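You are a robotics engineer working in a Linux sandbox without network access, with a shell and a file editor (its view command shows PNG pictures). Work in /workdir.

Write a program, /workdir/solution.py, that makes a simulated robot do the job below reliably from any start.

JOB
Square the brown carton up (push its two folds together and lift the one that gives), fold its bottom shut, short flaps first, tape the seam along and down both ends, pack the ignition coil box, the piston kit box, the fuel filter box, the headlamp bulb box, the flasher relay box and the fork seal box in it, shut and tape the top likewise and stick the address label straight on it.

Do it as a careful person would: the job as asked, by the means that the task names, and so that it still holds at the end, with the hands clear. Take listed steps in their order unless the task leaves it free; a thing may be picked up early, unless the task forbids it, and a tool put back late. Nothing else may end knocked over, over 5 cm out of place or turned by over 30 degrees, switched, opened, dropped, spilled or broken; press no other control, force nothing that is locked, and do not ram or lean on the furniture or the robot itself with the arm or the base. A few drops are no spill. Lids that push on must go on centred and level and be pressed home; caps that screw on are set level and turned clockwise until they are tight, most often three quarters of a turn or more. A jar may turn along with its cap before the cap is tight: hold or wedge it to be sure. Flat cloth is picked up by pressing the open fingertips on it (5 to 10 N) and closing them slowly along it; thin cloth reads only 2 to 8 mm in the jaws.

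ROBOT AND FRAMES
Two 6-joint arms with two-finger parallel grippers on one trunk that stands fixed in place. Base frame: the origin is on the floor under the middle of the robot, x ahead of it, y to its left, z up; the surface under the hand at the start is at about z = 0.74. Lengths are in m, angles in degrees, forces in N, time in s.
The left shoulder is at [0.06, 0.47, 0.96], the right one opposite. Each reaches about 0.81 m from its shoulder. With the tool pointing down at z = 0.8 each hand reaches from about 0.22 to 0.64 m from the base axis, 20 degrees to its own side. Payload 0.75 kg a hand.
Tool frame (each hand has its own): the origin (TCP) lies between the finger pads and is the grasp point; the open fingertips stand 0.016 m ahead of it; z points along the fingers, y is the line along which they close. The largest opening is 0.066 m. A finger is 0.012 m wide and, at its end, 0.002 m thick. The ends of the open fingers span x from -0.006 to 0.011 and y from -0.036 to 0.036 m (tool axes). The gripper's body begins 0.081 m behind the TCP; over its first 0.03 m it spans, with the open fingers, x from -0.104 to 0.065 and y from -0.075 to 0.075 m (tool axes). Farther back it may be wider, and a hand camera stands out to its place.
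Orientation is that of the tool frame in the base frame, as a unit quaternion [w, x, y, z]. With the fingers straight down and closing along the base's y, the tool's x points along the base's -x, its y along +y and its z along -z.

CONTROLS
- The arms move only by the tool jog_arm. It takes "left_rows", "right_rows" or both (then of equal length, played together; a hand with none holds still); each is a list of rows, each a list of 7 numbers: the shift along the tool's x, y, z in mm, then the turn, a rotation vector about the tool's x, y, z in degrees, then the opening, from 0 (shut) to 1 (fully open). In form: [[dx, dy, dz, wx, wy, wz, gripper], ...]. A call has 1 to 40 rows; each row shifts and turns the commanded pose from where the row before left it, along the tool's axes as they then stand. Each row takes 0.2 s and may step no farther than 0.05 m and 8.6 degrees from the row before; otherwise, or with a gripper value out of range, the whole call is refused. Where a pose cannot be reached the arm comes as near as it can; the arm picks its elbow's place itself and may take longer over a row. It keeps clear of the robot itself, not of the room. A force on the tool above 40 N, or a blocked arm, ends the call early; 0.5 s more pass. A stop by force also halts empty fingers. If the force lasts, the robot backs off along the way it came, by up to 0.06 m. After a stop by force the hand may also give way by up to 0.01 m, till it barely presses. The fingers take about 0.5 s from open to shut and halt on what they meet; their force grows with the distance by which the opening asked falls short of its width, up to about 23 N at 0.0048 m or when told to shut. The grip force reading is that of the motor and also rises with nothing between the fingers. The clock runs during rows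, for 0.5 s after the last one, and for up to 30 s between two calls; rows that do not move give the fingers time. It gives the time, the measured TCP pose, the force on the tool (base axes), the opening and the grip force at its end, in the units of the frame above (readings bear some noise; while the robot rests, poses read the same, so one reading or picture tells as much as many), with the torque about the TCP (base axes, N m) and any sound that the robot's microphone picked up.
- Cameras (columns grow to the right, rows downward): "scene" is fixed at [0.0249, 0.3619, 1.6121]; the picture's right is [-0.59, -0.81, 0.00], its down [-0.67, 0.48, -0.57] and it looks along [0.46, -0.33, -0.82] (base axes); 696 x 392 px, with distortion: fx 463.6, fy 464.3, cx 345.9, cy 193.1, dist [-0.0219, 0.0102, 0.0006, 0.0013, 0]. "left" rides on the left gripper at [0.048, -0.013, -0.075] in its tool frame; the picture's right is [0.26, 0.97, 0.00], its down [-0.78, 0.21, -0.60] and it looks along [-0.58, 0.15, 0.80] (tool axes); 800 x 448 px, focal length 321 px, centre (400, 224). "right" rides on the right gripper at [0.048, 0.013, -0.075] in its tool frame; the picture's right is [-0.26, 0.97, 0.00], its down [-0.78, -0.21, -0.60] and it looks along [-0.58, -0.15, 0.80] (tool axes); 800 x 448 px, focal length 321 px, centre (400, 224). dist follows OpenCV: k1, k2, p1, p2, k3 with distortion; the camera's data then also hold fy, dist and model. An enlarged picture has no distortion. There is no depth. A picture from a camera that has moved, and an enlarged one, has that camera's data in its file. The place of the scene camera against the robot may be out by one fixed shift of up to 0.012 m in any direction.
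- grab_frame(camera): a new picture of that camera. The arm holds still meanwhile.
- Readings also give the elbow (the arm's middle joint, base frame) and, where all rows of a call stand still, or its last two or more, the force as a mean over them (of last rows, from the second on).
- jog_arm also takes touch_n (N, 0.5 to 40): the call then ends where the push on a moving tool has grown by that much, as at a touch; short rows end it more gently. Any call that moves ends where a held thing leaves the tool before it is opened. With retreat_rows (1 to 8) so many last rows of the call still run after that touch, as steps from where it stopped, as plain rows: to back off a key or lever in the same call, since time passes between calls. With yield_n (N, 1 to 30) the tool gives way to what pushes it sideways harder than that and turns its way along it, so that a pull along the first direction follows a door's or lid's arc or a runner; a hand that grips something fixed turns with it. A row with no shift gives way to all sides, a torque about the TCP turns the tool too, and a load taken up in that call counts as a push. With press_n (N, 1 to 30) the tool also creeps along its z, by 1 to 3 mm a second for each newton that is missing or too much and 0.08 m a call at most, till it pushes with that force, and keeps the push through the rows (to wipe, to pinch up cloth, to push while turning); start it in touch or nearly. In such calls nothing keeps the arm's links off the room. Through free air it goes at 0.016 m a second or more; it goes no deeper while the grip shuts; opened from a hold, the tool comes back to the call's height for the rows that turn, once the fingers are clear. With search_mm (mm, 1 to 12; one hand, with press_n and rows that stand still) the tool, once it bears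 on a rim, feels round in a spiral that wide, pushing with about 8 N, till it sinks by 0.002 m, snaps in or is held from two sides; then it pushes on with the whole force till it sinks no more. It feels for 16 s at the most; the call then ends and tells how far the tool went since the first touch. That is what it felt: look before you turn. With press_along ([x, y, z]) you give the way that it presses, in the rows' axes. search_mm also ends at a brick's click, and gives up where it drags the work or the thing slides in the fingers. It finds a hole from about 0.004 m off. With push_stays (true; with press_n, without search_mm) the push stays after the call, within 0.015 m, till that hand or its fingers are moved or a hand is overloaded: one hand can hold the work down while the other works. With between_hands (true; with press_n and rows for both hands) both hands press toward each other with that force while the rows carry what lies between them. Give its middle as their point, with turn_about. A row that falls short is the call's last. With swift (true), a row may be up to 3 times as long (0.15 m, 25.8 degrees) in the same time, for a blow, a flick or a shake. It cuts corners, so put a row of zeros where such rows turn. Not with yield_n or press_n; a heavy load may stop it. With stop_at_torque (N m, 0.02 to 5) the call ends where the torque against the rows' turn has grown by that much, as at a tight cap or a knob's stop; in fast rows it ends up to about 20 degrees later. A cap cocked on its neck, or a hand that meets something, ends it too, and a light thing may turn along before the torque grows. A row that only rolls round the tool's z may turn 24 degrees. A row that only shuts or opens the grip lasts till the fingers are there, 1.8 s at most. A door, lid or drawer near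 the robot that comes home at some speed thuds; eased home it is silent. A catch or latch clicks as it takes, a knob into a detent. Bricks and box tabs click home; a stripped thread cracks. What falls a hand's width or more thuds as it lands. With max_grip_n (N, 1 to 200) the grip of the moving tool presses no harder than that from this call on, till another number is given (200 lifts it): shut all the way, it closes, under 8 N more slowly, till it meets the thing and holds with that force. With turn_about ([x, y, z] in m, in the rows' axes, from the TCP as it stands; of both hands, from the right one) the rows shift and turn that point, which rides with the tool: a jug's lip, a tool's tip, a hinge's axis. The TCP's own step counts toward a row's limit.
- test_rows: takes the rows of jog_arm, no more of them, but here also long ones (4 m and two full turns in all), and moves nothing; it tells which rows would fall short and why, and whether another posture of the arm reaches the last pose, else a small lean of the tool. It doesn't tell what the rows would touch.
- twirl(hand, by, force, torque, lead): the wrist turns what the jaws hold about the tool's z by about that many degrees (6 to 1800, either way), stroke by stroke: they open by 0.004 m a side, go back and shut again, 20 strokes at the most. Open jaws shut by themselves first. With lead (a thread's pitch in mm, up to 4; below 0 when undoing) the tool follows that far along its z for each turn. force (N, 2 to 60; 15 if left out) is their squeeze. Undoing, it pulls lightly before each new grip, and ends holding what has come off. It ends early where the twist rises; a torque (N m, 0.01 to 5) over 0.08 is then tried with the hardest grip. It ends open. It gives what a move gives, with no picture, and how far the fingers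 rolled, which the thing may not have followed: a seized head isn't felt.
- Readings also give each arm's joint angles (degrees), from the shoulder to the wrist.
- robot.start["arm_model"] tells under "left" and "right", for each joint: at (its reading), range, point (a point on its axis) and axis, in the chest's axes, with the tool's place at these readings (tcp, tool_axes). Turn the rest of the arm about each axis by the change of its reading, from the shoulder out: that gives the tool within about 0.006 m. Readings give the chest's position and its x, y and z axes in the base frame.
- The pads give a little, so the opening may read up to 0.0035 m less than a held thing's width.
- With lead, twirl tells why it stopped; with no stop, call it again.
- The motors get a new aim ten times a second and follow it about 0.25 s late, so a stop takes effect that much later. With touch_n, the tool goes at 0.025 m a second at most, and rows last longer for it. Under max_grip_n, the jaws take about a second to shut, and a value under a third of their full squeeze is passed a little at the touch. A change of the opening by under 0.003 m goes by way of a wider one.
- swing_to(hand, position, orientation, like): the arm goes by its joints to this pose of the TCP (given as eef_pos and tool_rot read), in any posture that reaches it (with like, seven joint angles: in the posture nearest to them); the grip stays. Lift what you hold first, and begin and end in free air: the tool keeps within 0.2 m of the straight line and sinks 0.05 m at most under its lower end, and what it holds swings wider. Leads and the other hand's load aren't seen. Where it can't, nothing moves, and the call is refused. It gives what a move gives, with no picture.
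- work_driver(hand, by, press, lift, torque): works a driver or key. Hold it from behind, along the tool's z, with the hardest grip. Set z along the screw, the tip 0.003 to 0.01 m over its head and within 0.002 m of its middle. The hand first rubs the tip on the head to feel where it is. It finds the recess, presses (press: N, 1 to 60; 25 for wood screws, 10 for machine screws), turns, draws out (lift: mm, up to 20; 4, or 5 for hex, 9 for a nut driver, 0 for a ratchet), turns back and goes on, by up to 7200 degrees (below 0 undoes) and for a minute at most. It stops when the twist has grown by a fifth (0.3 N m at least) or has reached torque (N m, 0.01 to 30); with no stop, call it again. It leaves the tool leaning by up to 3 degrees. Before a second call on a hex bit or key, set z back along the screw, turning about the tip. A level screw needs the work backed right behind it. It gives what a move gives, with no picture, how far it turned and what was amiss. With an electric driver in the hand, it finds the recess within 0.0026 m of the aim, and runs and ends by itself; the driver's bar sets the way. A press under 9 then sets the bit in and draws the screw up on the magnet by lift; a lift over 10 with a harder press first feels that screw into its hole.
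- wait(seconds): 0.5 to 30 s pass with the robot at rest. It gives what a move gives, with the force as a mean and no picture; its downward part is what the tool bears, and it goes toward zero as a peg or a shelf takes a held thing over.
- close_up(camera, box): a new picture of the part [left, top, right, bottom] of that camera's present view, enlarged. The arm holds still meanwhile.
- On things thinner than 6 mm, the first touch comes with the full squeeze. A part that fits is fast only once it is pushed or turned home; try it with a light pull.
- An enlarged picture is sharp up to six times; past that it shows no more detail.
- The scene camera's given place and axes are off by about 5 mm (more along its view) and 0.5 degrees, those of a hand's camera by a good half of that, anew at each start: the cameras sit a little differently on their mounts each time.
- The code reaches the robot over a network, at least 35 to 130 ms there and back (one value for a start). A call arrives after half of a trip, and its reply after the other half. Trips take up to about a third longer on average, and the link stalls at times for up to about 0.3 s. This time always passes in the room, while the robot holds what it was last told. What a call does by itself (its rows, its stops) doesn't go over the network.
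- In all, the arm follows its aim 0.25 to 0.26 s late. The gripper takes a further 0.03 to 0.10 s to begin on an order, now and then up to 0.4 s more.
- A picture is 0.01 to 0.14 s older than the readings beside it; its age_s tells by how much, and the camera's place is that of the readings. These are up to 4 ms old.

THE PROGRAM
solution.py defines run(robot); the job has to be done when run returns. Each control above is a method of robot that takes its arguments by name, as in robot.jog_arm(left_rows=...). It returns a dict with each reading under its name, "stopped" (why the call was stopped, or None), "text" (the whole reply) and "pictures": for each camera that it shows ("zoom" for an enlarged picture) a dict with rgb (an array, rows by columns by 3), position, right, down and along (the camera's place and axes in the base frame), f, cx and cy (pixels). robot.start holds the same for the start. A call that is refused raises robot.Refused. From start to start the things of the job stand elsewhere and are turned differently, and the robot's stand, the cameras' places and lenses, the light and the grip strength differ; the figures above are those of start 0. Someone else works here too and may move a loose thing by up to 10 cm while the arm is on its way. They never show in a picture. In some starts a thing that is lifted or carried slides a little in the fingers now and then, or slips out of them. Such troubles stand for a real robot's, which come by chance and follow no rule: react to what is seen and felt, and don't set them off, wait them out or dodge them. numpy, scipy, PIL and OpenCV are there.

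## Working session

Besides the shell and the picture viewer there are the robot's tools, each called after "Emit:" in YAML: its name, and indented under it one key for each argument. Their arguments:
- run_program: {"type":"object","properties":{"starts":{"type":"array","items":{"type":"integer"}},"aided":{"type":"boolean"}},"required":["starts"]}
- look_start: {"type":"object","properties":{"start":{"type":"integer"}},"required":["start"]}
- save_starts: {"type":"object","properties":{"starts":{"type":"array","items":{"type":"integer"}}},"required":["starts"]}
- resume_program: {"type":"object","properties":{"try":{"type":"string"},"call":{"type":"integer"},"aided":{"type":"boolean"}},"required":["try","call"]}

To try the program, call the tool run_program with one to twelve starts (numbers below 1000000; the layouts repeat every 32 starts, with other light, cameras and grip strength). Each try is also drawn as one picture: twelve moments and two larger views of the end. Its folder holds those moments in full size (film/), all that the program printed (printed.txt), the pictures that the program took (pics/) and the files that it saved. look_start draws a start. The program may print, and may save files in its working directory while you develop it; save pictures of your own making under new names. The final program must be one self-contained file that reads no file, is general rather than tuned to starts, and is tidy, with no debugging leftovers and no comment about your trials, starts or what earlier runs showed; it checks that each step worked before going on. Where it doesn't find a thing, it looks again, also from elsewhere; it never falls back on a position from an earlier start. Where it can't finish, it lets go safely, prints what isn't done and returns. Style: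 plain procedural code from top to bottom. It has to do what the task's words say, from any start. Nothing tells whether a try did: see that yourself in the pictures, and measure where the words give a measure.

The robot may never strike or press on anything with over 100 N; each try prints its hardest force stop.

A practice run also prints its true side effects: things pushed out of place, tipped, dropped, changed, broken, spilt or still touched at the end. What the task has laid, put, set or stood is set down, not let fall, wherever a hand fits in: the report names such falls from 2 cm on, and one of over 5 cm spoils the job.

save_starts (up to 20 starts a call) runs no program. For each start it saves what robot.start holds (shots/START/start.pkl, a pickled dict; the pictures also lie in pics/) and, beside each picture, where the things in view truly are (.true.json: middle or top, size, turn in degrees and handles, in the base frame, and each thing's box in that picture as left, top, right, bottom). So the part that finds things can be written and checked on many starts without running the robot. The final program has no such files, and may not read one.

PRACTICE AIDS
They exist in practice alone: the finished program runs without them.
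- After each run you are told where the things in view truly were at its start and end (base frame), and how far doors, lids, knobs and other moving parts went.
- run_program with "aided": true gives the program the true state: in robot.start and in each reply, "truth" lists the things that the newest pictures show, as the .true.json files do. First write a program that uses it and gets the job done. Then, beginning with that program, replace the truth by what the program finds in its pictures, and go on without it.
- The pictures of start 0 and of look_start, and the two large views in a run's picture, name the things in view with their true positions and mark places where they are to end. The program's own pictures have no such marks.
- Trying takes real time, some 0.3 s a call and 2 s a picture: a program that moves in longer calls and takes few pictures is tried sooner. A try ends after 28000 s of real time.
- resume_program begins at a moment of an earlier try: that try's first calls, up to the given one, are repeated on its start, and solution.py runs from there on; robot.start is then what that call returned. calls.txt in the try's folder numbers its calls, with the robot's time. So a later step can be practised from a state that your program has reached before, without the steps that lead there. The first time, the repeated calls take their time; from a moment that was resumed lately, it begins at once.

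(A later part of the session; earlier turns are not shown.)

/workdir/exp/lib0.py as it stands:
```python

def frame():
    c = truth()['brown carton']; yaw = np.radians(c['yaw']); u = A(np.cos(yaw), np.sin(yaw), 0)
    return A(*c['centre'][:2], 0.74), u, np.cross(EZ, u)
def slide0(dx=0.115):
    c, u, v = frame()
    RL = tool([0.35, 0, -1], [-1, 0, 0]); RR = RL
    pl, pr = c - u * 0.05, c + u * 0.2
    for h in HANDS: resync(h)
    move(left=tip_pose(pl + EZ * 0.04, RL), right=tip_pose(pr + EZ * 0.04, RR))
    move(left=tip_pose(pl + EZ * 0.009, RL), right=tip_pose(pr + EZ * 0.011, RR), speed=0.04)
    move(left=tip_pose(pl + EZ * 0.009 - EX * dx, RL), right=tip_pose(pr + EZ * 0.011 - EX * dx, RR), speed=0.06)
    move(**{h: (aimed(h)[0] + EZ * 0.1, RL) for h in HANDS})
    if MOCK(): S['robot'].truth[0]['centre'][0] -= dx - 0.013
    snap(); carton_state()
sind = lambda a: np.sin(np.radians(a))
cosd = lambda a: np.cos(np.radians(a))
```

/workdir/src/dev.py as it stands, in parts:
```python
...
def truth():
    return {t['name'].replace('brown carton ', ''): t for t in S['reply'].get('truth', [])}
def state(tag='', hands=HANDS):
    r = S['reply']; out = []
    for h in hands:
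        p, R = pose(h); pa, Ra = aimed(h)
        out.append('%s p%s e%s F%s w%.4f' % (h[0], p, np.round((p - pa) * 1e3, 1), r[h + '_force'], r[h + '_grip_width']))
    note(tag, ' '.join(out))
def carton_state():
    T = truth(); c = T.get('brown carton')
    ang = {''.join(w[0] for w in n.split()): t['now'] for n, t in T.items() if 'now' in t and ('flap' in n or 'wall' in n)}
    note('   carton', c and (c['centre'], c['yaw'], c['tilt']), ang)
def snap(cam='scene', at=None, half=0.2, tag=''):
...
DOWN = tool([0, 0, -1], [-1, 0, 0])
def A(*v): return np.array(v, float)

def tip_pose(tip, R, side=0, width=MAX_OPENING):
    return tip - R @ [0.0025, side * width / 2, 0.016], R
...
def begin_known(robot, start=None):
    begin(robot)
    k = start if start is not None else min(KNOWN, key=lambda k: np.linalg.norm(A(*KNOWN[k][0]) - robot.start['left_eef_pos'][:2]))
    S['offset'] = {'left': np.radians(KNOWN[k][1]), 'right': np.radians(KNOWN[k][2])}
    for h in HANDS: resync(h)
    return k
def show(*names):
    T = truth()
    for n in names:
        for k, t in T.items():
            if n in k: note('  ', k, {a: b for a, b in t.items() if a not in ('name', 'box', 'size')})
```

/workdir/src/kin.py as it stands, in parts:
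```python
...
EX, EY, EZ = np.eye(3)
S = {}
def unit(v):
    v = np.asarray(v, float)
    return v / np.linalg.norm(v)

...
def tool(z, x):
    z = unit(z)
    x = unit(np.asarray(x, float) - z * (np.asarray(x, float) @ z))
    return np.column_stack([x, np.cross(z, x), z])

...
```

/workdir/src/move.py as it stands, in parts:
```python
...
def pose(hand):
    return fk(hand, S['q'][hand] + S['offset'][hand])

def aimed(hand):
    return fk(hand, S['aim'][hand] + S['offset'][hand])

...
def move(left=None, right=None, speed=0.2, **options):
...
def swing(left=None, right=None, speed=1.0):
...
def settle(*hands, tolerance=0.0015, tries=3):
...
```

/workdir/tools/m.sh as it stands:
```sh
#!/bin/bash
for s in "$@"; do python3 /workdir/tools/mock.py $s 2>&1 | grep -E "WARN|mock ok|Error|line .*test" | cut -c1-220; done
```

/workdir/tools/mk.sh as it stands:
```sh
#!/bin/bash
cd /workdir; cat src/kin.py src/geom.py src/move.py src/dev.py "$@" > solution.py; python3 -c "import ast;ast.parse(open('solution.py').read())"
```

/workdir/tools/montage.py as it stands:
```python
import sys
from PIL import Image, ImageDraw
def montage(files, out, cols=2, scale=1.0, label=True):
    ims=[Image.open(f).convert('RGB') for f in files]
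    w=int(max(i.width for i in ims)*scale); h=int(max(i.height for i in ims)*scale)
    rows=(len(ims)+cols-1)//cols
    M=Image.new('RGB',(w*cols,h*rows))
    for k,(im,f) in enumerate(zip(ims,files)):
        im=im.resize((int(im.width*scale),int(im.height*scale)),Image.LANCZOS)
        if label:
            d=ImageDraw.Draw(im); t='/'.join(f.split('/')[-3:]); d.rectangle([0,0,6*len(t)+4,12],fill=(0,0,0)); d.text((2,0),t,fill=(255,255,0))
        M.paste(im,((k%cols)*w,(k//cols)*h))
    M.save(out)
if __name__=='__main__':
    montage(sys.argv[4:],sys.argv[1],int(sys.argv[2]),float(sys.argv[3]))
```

View /workdir/view/a.png

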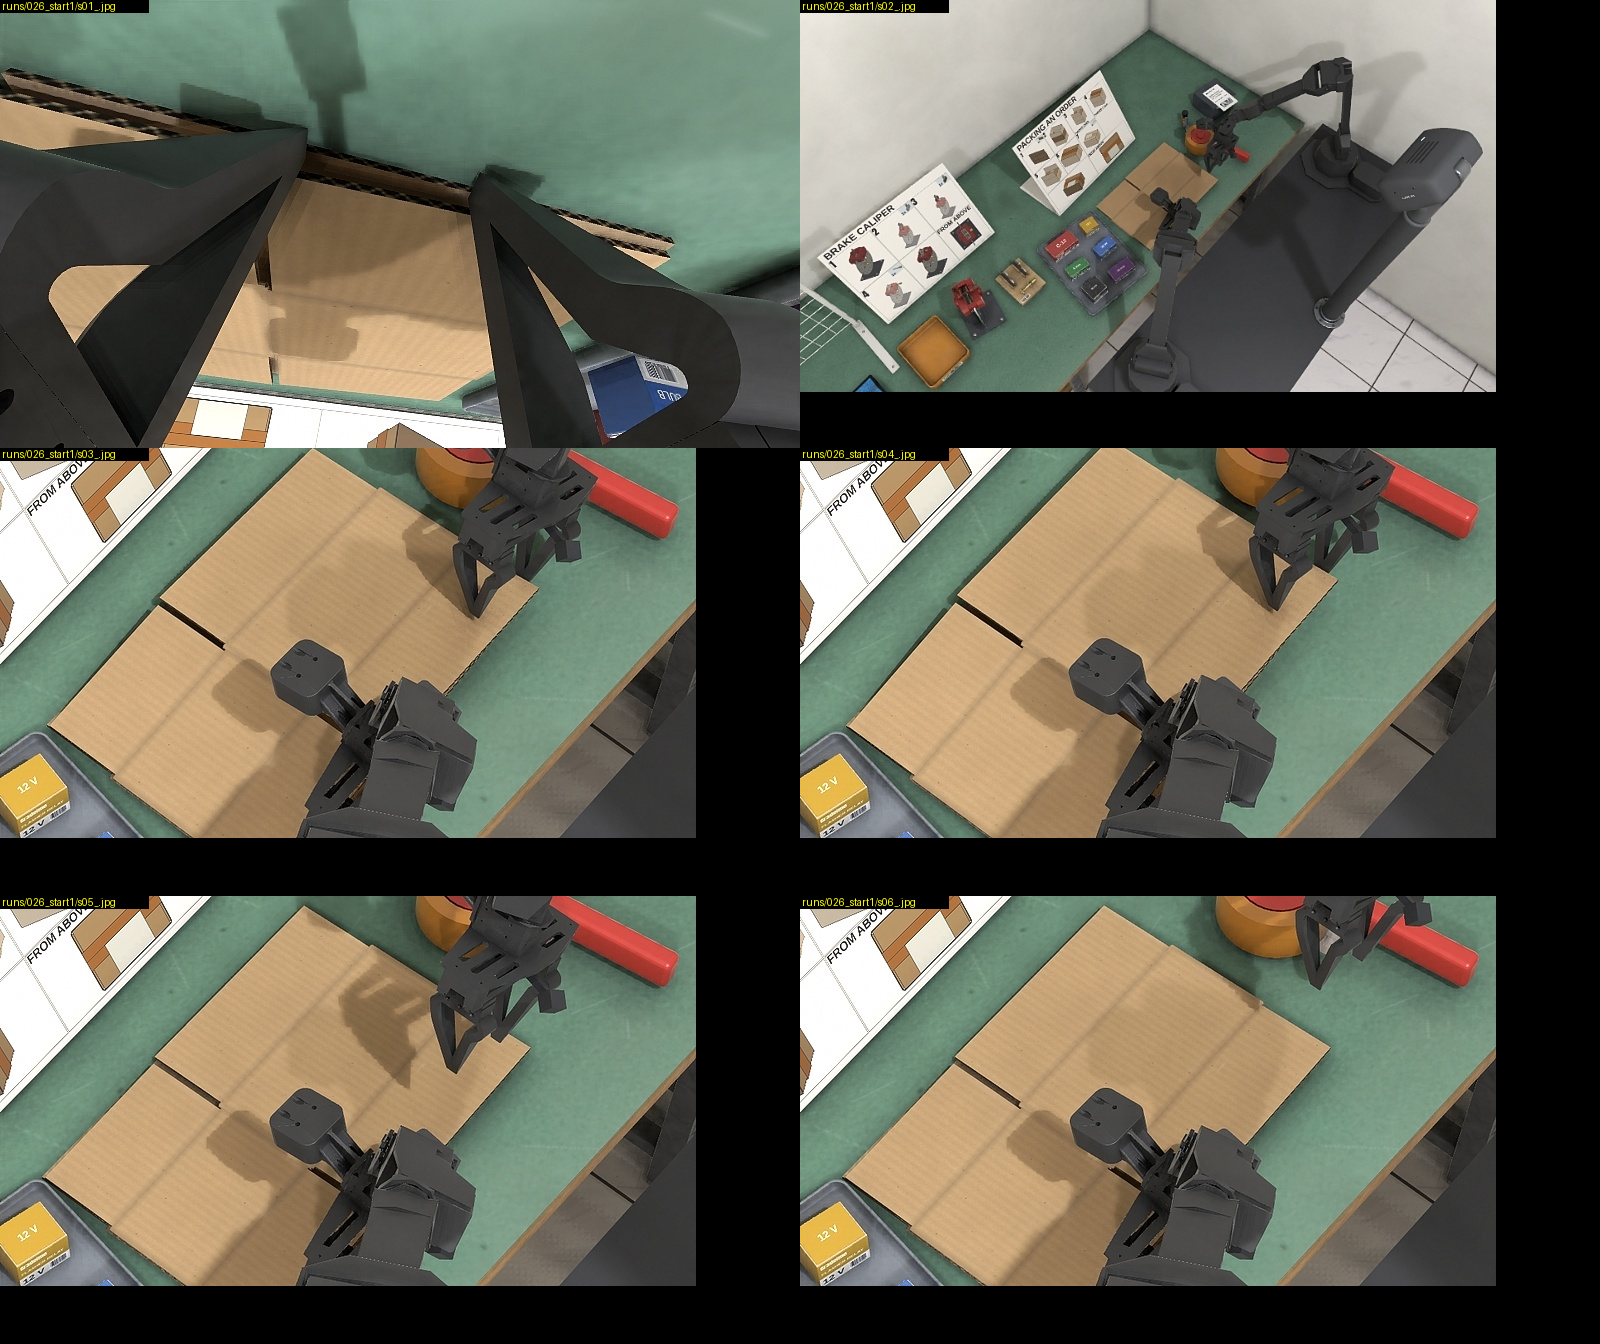

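```bash
cd /workdir && ls view runs/026_start5 runs/026_start5/pics tools && python3 - <<'E'
import pickle, json
v=pickle.load(open('runs/026_start5/views.pkl','rb'))
import cv2
for i,x in enumerate(v):
    cv2.imwrite('view/g%d.png'%i, x[0]['rgb'][:,:,::-1]); print(x[3])
E
python3 tools/montage.py view/a.png 2 1.0 view/g0.png view/g1.png view/g2.png runs/026_start5/s01_.jpg; python3 -c "
import json,glob
for t in json.load(open(glob.glob('/workdir/shots/0/pics/*scene.true.json')[0])): print(t)" | cut -c1-330
```

```text
runs/026_start5:
calls.txt
film
film.png
log.txt
pics
printed.txt
s01_.jpg
s02_.jpg
s03_.jpg
s04_.jpg
s05_.jpg
s06_.jpg
s07_.jpg
s08_.jpg
s09_.jpg
s10_.jpg
s11_.jpg
s12_.jpg
s13_.jpg
s14_.jpg
s15_.jpg
s16_.jpg
s17_.jpg
s18_.jpg
s19_.jpg
s20_.jpg
solution.py
views.pkl

runs/026_start5/pics:
000_left.json
000_left.png
000_right.json
000_right.png
000_scene.json
000_scene.png
004_right.json
004_right.png
007_right.json
007_right.png
009_right.json
009_right.png
011_right.json
011_right.png
016_scene.json
016_scene.png
018_zoom.json
018_zoom.png
024_zoom.json
024_zoom.png
026_right.json
026_right.png
037_left.json
037_left.png
041_left.json
041_left.png
042_zoom.json
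042_zoom.png
050_left.json
050_left.png
054_left.json
054_left.png
055_zoom.json
055_zoom.png
063_left.json
063_left.png
067_left.json
067_left.png
068_zoom.json
068_zoom.png
076_left.json
076_left.png
080_left.json
080_left.png
081_zoom.json
081_zoom.png

tools:
ba0.py
fit0.py
kin0.py
lag.py
lag2.py
lag3.py
lag4.py
lag5.py
lag6.py
m.sh
mk.sh
mock.py
montage.py
out.sh
show.sh

view:
a.png
b.png
mask.png
{'name': 'red tape gun', 'centre': [0.414, -0.285, 0.769], 'size': [0.307, 0.125, 0.058], 'yaw': -6.0, 'tilt': 0, 'foot_top_z': [0.74, 0.798], 'handles': [[0.319, -0.292, 0.769]]}
{'name': 'red tape gun', 'centre': [0.414, -0.285, 0.769], 'size': [0.307, 0.125, 0.058], 'yaw': -6.0, 'tilt': 0, 'foot_top_z': [0.74, 0.798], 'handles': [[0.319, -0.292, 0.769]]}
{'name': 'red tape gun', 'centre': [0.414, -0.285, 0.769], 'size': [0.307, 0.125, 0.058], 'yaw': -6.0, 'tilt': 0, 'foot_top_z': [0.74, 0.798], 'handles': [[0.319, -0.292, 0.769]]}
time_s
things
```

View /workdir/view/a.png

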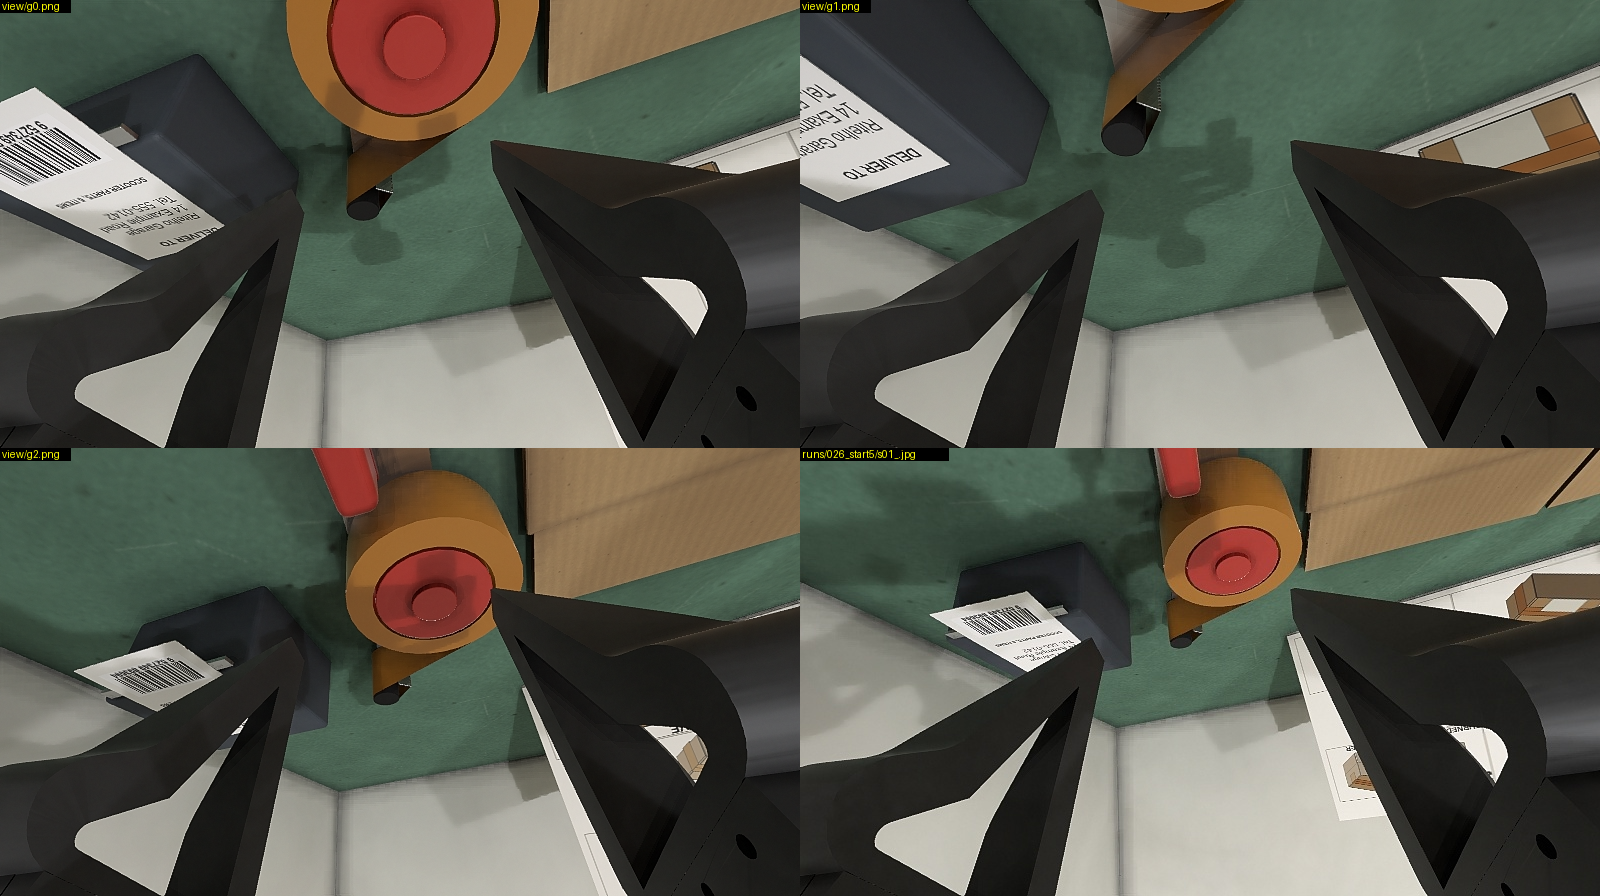

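```bash
cd /workdir && python3 tools/montage.py view/a.png 2 1.0 runs/026_start5/s09_.jpg runs/026_start5/s10_.jpg runs/026_start5/s12_.jpg runs/026_start5/s15_.jpg; cut -c1-200 runs/026_start5/log.txt | tail -32
```

```text
19    in hand: handle [-0.032 -0.001 -0.023] d [ 0.086 -0.02   0.035] incline 67.62257946024734
33    in hand: handle [-0.03  -0.002 -0.025] d [ 0.086 -0.017  0.037] incline 66.57470449898403
34 nose down r p[ 0.364 -0.111  0.959] e[-0.6 -1.4 -4.9] F[0.7, 0.8, -1.9] w0.0216
34    red tape gun {'centre': [0.403, -0.123, 0.915], 'yaw': -4.0, 'tilt': 87, 'foot_top_z': [0.748, 1.082], 'handles': [[0.35, -0.121, 0.994]]}
42 stopped stopped in row 4 (right hand): the force on the tool changed by as much as was asked; the commanded pose now lies on the row's line, as far along as t
44 touch 25 r p[ 0.424 -0.112  0.959] e[ 0.3 -0.8 -0.3] F[-1.3, -0.6, 2.9] w0.0216
47 press r p[ 0.425 -0.109  0.955] e[ 1.1  2.5 12.4] F[-1.5, -0.3, 10.8] w0.0216
49 draw r p[ 0.378 -0.111  0.954] e[ 3.8  0.2 10.6] F[3.6, 2.7, 3.4] w0.0216
49    in hand: handle [-0.031  0.001 -0.024] d [ 0.087 -0.02   0.035] incline 68.09435207627595
51 raise r p[ 0.372 -0.111  0.98 ] e[-1.4 -0.3 -8.7] F[-0.4, -0.6, -7.5] w0.0216
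51    red tape gun {'centre': [0.411, -0.124, 0.936], 'yaw': -6.0, 'tilt': 87, 'foot_top_z': [0.769, 1.103], 'handles': [[0.358, -0.121, 1.015]]}
54 stopped stopped in row 3 (right hand): the force on the tool changed by as much as was asked; the commanded pose now lies on the row's line, as far along as t
56 touch 50 r p[ 0.353 -0.108  0.912] e[-0.8  0.3 -1.1] F[-2.9, -1.4, 0.4] w0.0216
58 press r p[ 0.355 -0.107  0.908] e[0.4 1.9 2.7] F[-2.6, -1.6, 3.1] w0.0216
61 draw r p[ 0.305 -0.108  0.908] e[ 1.2 -0.1  2.6] F[4.1, 2.4, -1.3] w0.0216
61    in hand: handle [-0.031  0.001 -0.025] d [ 0.086 -0.018  0.035] incline 67.82116927754174
63 raise r p[ 0.303 -0.11   0.936] e[-1.5 -1.4 -7.3] F[-0.6, 0.1, -8.0] w0.0216
63    red tape gun {'centre': [0.356, -0.122, 0.913], 'yaw': -2.0, 'tilt': 86, 'foot_top_z': [0.764, 1.062], 'handles': [[0.273, -0.12, 0.961]]}
67 stopped stopped in row 4 (right hand): the force on the tool changed by as much as was asked; the commanded pose now lies on the row's line, as far along as t
68 touch 0 r p[ 0.448 -0.112  0.971] e[-0.6 -0.6 -5.4] F[0.8, -0.2, -2.5] w0.0216
71 press r p[ 0.45  -0.113  0.96 ] e[ 1.4 -1.3 -0.2] F[1.0, 0.4, 3.1] w0.0216
74 draw r p[ 0.4   -0.112  0.96 ] e[ 1.  -0.2 -0.7] F[4.5, 1.7, -1.2] w0.0216
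74    in hand: handle [-0.031 -0.002 -0.024] d [ 0.087 -0.017  0.035] incline 67.9247428982641
76 raise r p[ 0.397 -0.111  0.998] e[-1.7  0.7 -8.7] F[0.0, 0.4, -6.6] w0.0216
76    red tape gun {'centre': [0.414, -0.125, 0.942], 'yaw': -129.0, 'tilt': 87, 'foot_top_z': [0.784, 1.1], 'handles': [[0.401, -0.12, 1.036]]}
79 stopped stopped in row 3 (right hand): the force on the tool changed by as much as was asked; the commanded pose now lies on the row's line, as far along as t
81 touch -30 r p[ 0.547 -0.112  0.95 ] e[-0.8 -0.3 -6. ] F[1.1, 0.1, -1.9] w0.0214
83 press r p[ 0.548 -0.113  0.94 ] e[-0.3 -1.1 -7.5] F[1.1, -0.7, -2.9] w0.0218
86 draw r p[ 0.497 -0.112  0.938] e[-0.8 -0.1 -9.9] F[7.8, 2.4, -6.2] w0.0218
86    in hand: handle [-0.031 -0.004 -0.024] d [ 0.087 -0.017  0.035] incline 67.97890394356669
88 raise r p[ 0.497 -0.112  0.975] e[ -1.3  -0.4 -10.5] F[0.7, -0.2, -7.4] w0.0218
88    red tape gun {'centre': [0.486, -0.126, 0.917], 'yaw': -173.0, 'tilt': 88, 'foot_top_z': [0.752, 1.082], 'handles': [[0.519, -0.12, 1.006]]}
```

View /workdir/view/a.png

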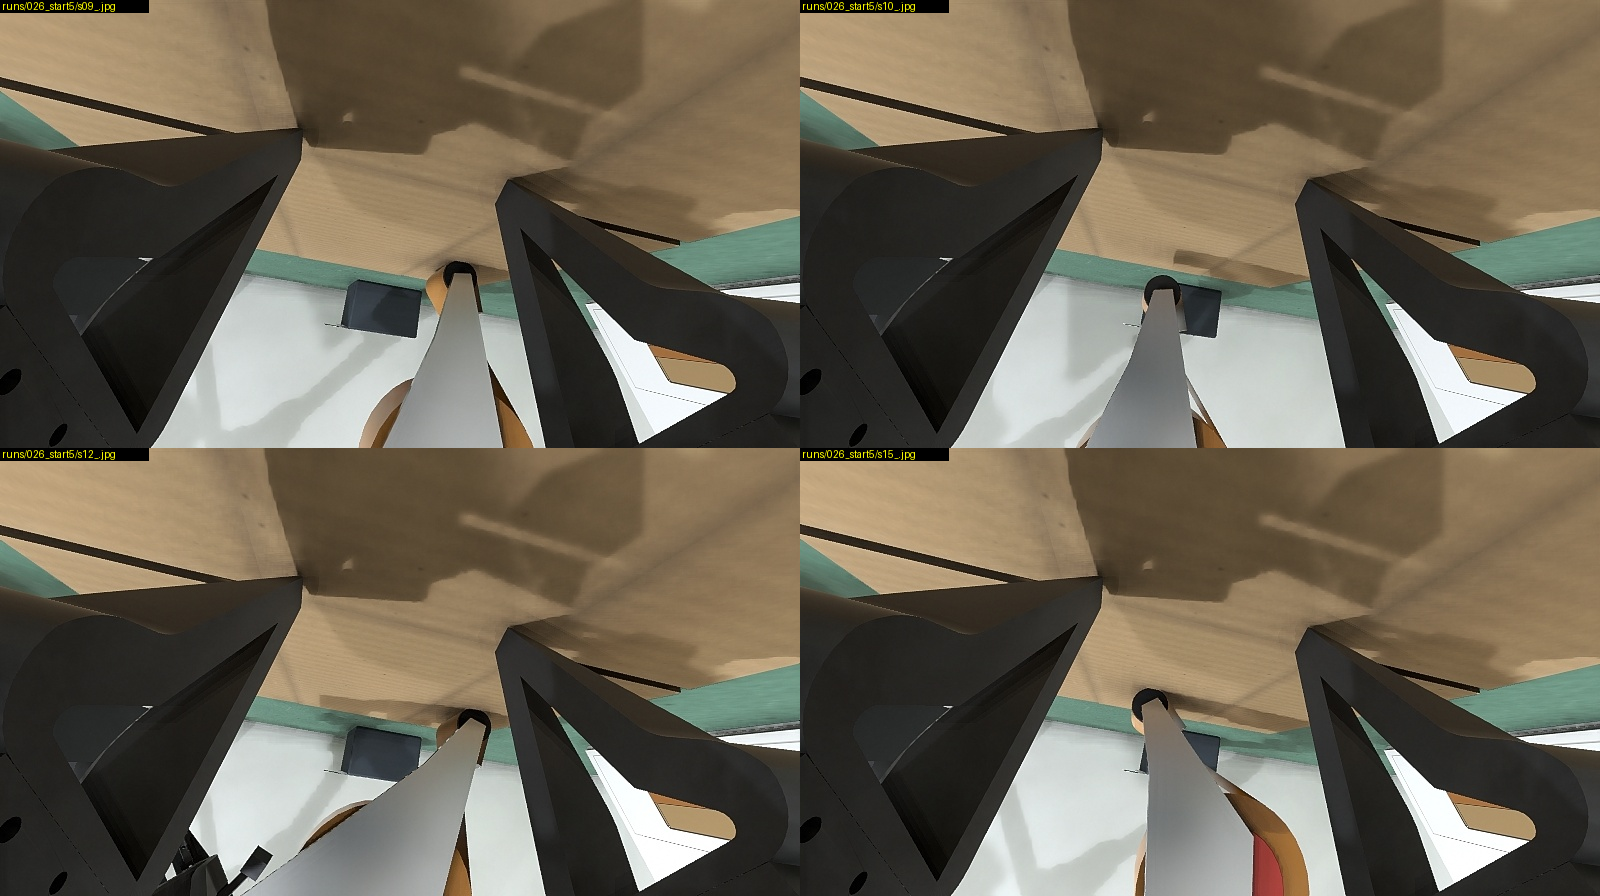

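```bash
cd /workdir && python3 tools/montage.py view/a.png 2 1.0 runs/026_start5/s11_.jpg runs/026_start5/s14_.jpg runs/026_start5/s17_.jpg runs/026_start5/s19_.jpg
```

```text
(no output)
```

View /workdir/view/a.png

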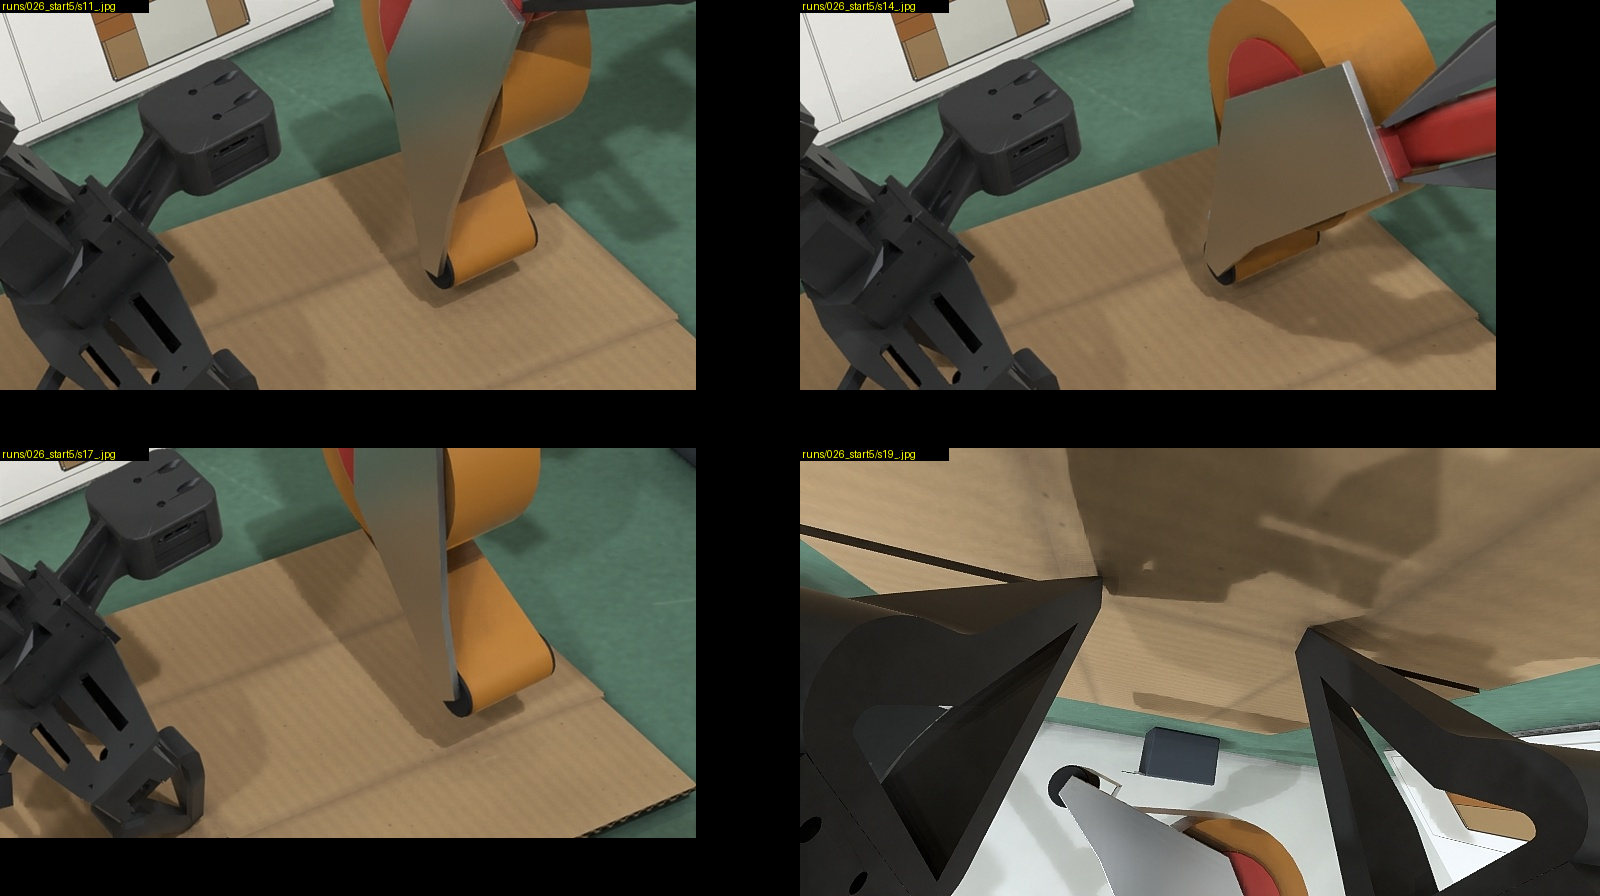

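```bash
cd /workdir && cat > exp/e15.py <<'E'
def square_test(lean, opening, u0, extra, vr=-0.108, press=0.010):
    c, u, v = frame()
    P = lambda a, b, z: c + u * a + v * b + EZ * z
    hinge = P(0.11, 0, 0)
    RP = tool(v * sind(lean) - EZ * cosd(lean), -v)
    H = lambda a, b, z: (P(a, b, z) - RP @ [-0.005, 0, 0.016], RP, opening)
    RR = tool(-u * sind(22) - EZ * cosd(22), -v); side = int(np.sign(RR[:, 1] @ u))
    F = lambda a, z: tip_pose(P(a, vr, z), RR, side)
    move(left=[H(u0, -0.135, 0.1), H(u0, -0.135, 0.03)], right=[F(0.268, 0.12), F(0.268, 0.08)])
    move(left=H(u0, -0.135, 0.009), speed=0.04); settle('left'); state('low')
    move(left=H(u0, -0.117, 0.009), speed=0.02); state('in')
    move(left=[H(u0, -0.1175, 0.005), H(u0 - 0.003, -0.123, 0.005 - press)], speed=0.02); state('pressed'); snap('left'); snap(); carton_state()
    c, u, v = frame()
    move(right=F(0.268, 0.03), speed=0.1); move(right=F(0.268, 0.002), speed=0.04); state('low')
    move(right=F(0.256 - 0.010, 0.002), speed=0.02); state('push'); carton_state()
    for a in (5, 10, 15, 20, 27, 35, 45, 55, 65, 75):
        if not move(right=F(0.11 + 0.148 * cosd(a) - extra, 0.002 + 0.148 * sind(a - 2)), speed=0.03): break
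        state('lift %d' % a); carton_state()
        if a in (15, 35, 75): snap(at=hinge, half=0.2); snap('left'); carton_state()
    p, R = aimed('right'); move(right=[(p + u * 0.08 - EZ * 0.03, R), (p + u * 0.11 + EZ * 0.05, R)], speed=0.04); state('release'); snap(at=hinge, half=0.2); carton_state()
    p, R = aimed('left'); move(left=(p - R[:, 2] * 0.08, R), speed=0.05); snap(at=hinge, half=0.2); carton_state()

def gun_pose():
    g = truth()['red tape gun']; h = A(*g['handles'][0]); yaw = np.radians(g['yaw'])
    return h, A(np.cos(yaw), np.sin(yaw), 0)
def zoom(cam, at, half):
    return snap(cam, at=at, half=half)
def poke():
    move(right=(A(0.33, -0.3, 0.93), tool([0.6, 0, -1], [-1, 0, 0])), left=(A(0.4, 0.2, 0.95), DOWN)); snap('right')
    h, f = gun_pose(); w = np.cross(EZ, f)
    G = lambda a, b, z: h * [1, 1, 0] + f * a + w * b + EZ * z
    RV = tool(-EZ * cosd(8) - f * sind(8), -f); views = []
    for d in (0.26, 0.30):
        move(right=(G(d, -0.02, 0.86), RV)); pic = zoom('right', G(0.235, -0.03, 0.78), 0.035); views.append((pic, S['q']['right'].copy(), pose('right'), truth().get('red tape gun')))
    pickle.dump(views, open('views.pkl', 'wb'))
    n = unit(f + w); tail = G(0.239, -0.023, 0.78)
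    RT = tool(-EZ * cosd(12) - n * sind(12), n)
    T = lambda d, z=0: (tail + n * d + EZ * z - RT @ [-0.006, 0, 0.016], RT, 0)
    swing(right=T(0.03, 0.06)[:2]); move(right=[T(0.03, 0.06), T(0.03)], speed=0.06); zoom('right', tail, 0.05)
    move(right=T(-0.012), speed=0.01); state('poke', ['right']); zoom('right', tail, 0.05); show('tape')
    move(right=T(0.04), speed=0.02); state('back', ['right']); zoom('right', tail, 0.06); show('tape'); snap(at=tail, half=0.08)

def run(robot):
    k = begin_known(robot)
    {0: lambda: square_test(20, 0.3, 0.0, 0.018, press=0.013), 1: lambda: square_test(20, 0.3, 0.005, 0.02, press=0.013), 3: lambda: square_test(15, 0.0, 0.005, 0.02, press=0.013), 5: poke}[k]()
E
tools/mk.sh exp/lib0.py exp/e15.py && tools/m.sh 1 3 5
```

```text
mock ok, t=34
WARN call 2 {'left body': -15} | square_test move(left=H(u0, -0.135, 0.009), speed=0.04); settle('left'); state('lo
WARN call 3 {'left body': -12} | square_test move(left=H(u0, -0.135, 0.009), speed=0.04); settle('left'); state('lo
WARN call 4 {'left body': -16} | square_test move(left=H(u0, -0.135, 0.009), speed=0.04); settle('left'); state('lo
WARN call 5 {'left body': -7} | square_test move(left=H(u0, -0.117, 0.009), speed=0.02); state('in')
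WARN call 6 {'left body': -14} | square_test move(left=[H(u0, -0.1175, 0.005), H(u0 - 0.003, -0.123, 0.005 - press)
WARN call 7 {'left body': -14} | square_test move(right=F(0.268, 0.03), speed=0.1); move(right=F(0.268, 0.002), spe
WARN call 8 {'left body': -14} | square_test move(right=F(0.268, 0.03), speed=0.1); move(right=F(0.268, 0.002), spe
WARN call 9 {'left body': -14} | square_test move(right=F(0.256 - 0.010, 0.002), speed=0.02); state('push'); carton
WARN call 10 {'left body': -14} | square_test if not move(right=F(0.11 + 0.148 * cosd(a) - extra, 0.002 + 0.148 * si
WARN call 11 {'left body': -14} | square_test if not move(right=F(0.11 + 0.148 * cosd(a) - extra, 0.002 + 0.148 * si
WARN call 12 {'left body': -14} | square_test if not move(right=F(0.11 + 0.148 * cosd(a) - extra, 0.002 + 0.148 * si
WARN call 13 {'left body': -14} | square_test if not move(right=F(0.11 + 0.148 * cosd(a) - extra, 0.002 + 0.148 * si
WARN call 14 {'left body': -14} | square_test if not move(right=F(0.11 + 0.148 * cosd(a) - extra, 0.002 + 0.148 * si
WARN call 15 {'left body': -14} | square_test if not move(right=F(0.11 + 0.148 * cosd(a) - extra, 0.002 + 0.148 * si
WARN call 16 {'left body': -14} | square_test if not move(right=F(0.11 + 0.148 * cosd(a) - extra, 0.002 + 0.148 * si
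WARN call 17 {'left body': -14} | square_test if not move(right=F(0.11 + 0.148 * cosd(a) - extra, 0.002 + 0.148 * si
WARN call 18 {'left body': -14} | square_test if not move(right=F(0.11 + 0.148 * cosd(a) - extra, 0.002 + 0.148 * si
WARN call 19 {'left body': -14} | square_test if not move(right=F(0.11 + 0.148 * cosd(a) - extra, 0.002 + 0.148 * si
WARN call 20 {'left body': -14} | square_test p, R = aimed('right'); move(right=[(p + u * 0.08 - EZ * 0.03, R), (p +
WARN call 21 {'left body': -4} | square_test p, R = aimed('left'); move(left=(p - R[:, 2] * 0.08, R), speed=0.05); 
mock ok, t=35
    raise ValueError('%s hand cannot reach %s %s %s' % (hand, np.round(p, 3), np.round(R.T, 2).tolist(), q if q is None else np.degrees(q).round()))
ValueError: right hand cannot reach [ 0.634 -0.305  0.86 ] [[-0.99, -0.05, 0.14], [-0.05, 1.0, 0.0], [-0.14, -0.01, -0.99]] None
```

```bash
cd /workdir && cat tools/mock.py src/geom.py tools/m.sh tools/mk.sh
```

```text
"""Kinematics-only stand-in for the robot: catches crashes and unreachable poses in experiment scripts."""
import sys, os, runpy, json, pickle, io, contextlib
sys.path.insert(0,'/workdir/src')
from kin import *
exec(open('/workdir/src/geom.py').read())
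class Mock:
    class Refused(Exception): pass
    def __init__(s, start=0):
        s.start=pickle.load(open(f'/workdir/shots/{start}/start.pkl','rb'))
        s.truth=json.load(open(f'/workdir/shots/{start}/pics/000_scene.true.json'))['things']+[dict(name='red tape gun',centre=[0.425,-0.278,0.769],yaw=3.0,tilt=0,handles=[[0.333,-0.301,0.769]])]
        s.start['truth']=s.truth; s.t=0; s.n=0; s.g={h:1 for h in HANDS}
        s.T={h:(np.array(s.start[h+'_eef_pos']),quat_mat(s.start[h+'_tool_rot'])) for h in HANDS}; s.q={h:read_joints(h,s.start) for h in HANDS}
    def rep(s):
        r=dict(stopped=None,text='',t=s.t,truth=s.truth,pictures={})
        for h in HANDS:
            q=ik(h,*s.T[h],s.q[h]); s.q[h]=s.q[h] if q is None else q
            r[h+'_eef_pos']=list(s.T[h][0]); r[h+'_tool_rot']=Rot.from_matrix(s.T[h][1]).as_quat()[[3,0,1,2]].tolist()
            r[h+'_joint angles']=np.insert(np.degrees(s.q[h]*JOINT_SIGN[h])+[0,0,90,0,0,0],2,0).tolist()
            r[h+'_force']=[0,0,0]; r[h+'_wrist_torque']=[0,0,0]; r[h+'_grip_width']=max(0.02,s.g[h]*0.066); r[h+'_grasp_force']=0
        return r
    def jog_arm(s,left_rows=None,right_rows=None,**k):
        s.n+=1; worst={}
        for i in range(len(left_rows or right_rows)):
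          for h,rows in zip(HANDS,(left_rows,right_rows)):
            if rows:
                r=rows[i]
                assert np.linalg.norm(r[:3])<=50 and np.linalg.norm(r[3:6])<=8.6 and 0<=r[6]<=1 and len(rows)<=40
                p,R=s.T[h]; s.T[h]=(p+R@np.array(r[:3])/1000,R@rotvec(np.radians(r[3:6]))); s.g[h]=r[6]
                q=ik(h,*s.T[h],s.q[h]); 
                if q is None: worst[h+' reach']=-1; continue
                worst[h+' jump']=min(worst.get(h+' jump',99),35-np.degrees(np.abs(q-s.q[h]).max())); s.q[h]=q
          B={h:spheres(h,s.q[h],s.g[h]*0.066) for h in HANDS}
          v={'hands':1e3*(np.linalg.norm(B['left'][0][:,None]-B['right'][0][None],axis=2)-B['left'][1][:,None]-B['right'][1][None]).min()-8,
             'elbow':1e3*(chain('right',s.q['right'])[2][2][1]+0.53)}
          for h in HANDS:
              c,r=B[h]; body=np.ones(len(r),bool); body[[0,1,4,5]]=False
              v[h+' table']=1e3*(c[body,2]-r[body]-0.742).min(); v[h+' body']=1e3*(np.hypot(np.maximum(c[:,0]-0.2,0),np.maximum(c[:,2]-0.81,0))-r-0.02).min(); v[h+' limit']=margin(s.q[h])-1; v[h+' q5']=abs(np.degrees(s.q[h][4]))-8
          for k_,x in v.items(): worst[k_]=min(worst.get(k_,1e9),x)
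        bad={k_:round(float(x)) for k_,x in worst.items() if x<0}
        if bad:
            import traceback
            fr=[f for f in traceback.extract_stack() if 'solution' in f.filename and f.name not in ('send','play','move','swing','grip','settle')]
            print('WARN call',s.n,bad,'|',fr[-1].name,fr[-1].line[:70],file=sys.stderr)
        s.t+=0.6+0.2*len(left_rows or right_rows); return s.rep()
    def swing_to(s,hand,position,orientation,like=None):
        s.T[hand]=(np.array(position),quat_mat(orientation))
        if like: s.q[hand]=read_joints(hand,{hand+'_joint angles':like})
        return s.rep()
    def wait(s,seconds): s.t+=seconds; return s.rep()
    def grab_frame(s,camera): return dict(pictures={camera:pickle.load(open('/workdir/shots/0/start.pkl','rb'))['pictures'][camera]},truth=s.truth)
    def close_up(s,camera,box): return dict(pictures={'zoom':s.grab_frame(camera)['pictures'][camera]},truth=s.truth)
if __name__=='__main__':
    os.makedirs('/tmp/mock',exist_ok=True); os.chdir('/tmp/mock')
    m=Mock(int(sys.argv[1]) if len(sys.argv)>1 else 0); buf=io.StringIO()
    try:
        with contextlib.redirect_stdout(buf): runpy.run_path('/workdir/solution.py')['run'](m)
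        print('mock ok, t=%.0f'%m.t)
    except Exception:
        import traceback; print(buf.getvalue()[-500:]); print(traceback.format_exc()[-900:])

def spheres(hand, q, width):
    p, R, points, axes = chain(hand, q)
    balls = [(x, s * (width / 2 + y), z, r) for s in (-1, 1) for x, y, z, r in
             ((0.0025, 0.002, 0.012, 0.005), (0.002, 0.007, -0.003, 0.009), (0.001, 0.013, -0.026, 0.014), (0, 0.02, -0.056, 0.021))]
    balls += [(0, y, -0.098, 0.021) for y in (-0.052, -0.026, 0, 0.026, 0.052)]
    balls += [(-0.08, 0, -0.112, 0.029), (-0.045, 0, -0.115, 0.02), (0.052, -0.013 * np.sign(SHOULDER[hand][1]), -0.08, 0.016),
              (0, 0, -0.13, 0.033), (0, 0, -0.165, 0.033), (0, 0, -0.2, 0.036)]
    balls = np.array(balls)
    arm = [points[3] + (points[2] - points[3]) * t for t in (0.2, 0.4, 0.6, 0.8, 1.0)]
    return np.vstack([p + balls[:, :3] @ R.T, arm]), np.append(balls[:, 3], [0.036] * 5)
#!/bin/bash
for s in "$@"; do python3 /workdir/tools/mock.py $s 2>&1 | grep -E "WARN|mock ok|Error|line .*test" | cut -c1-220; done
#!/bin/bash
cd /workdir; cat src/kin.py src/geom.py src/move.py src/dev.py "$@" > solution.py; python3 -c "import ast;ast.parse(open('solution.py').read())"
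```

```bash
cd /workdir && cat > tools/m.sh <<'E'
#!/bin/bash
for s in "$@"; do python3 /workdir/tools/mock.py $s 2>&1 | grep -E "WARN|mock ok|Error|line .*test" | awk '/^WARN/{k=$0; sub(/^WARN call [0-9]+ /,"",k); sub(/\|.*/,"",k); gsub(/[-0-9]/,"",k); if(seen[k]++>=2) next} {print}' | cut -c1-200; done
E
python3 - <<'E'
s=open('exp/e15.py').read()
s=s.replace("""    RV = tool(-EZ * cosd(8) - f * sind(8), -f); views = []
    for d in (0.26, 0.30):
        move(right=(G(d, -0.02, 0.86), RV));""","""    views = []
    for d, RV in ((0.19, tool(-EZ * cosd(14) + f * sind(14), -f)), (0.235, tool(-EZ * cosd(30) + f * sind(30), f))):
        swing(right=(G(d, -0.03, 0.88), RV)); move(right=(G(d, -0.03, 0.85), RV));""")
s=s.replace("RT = tool(-EZ * cosd(12) - n * sind(12), n)","RT = tool(-EZ * cosd(12) - n * sind(12) + unit(f - w) * 0.5, n)")
open('exp/e15.py','w').write(s)
E
tools/mk.sh exp/lib0.py exp/e15.py && tools/m.sh 5
```

```text
WARN call 4 {'right q5': -7} | poke swing(right=(G(d, -0.03, 0.88), RV)); move(right=(G(d, -0.03, 0.85), R
mock ok, t=23
```

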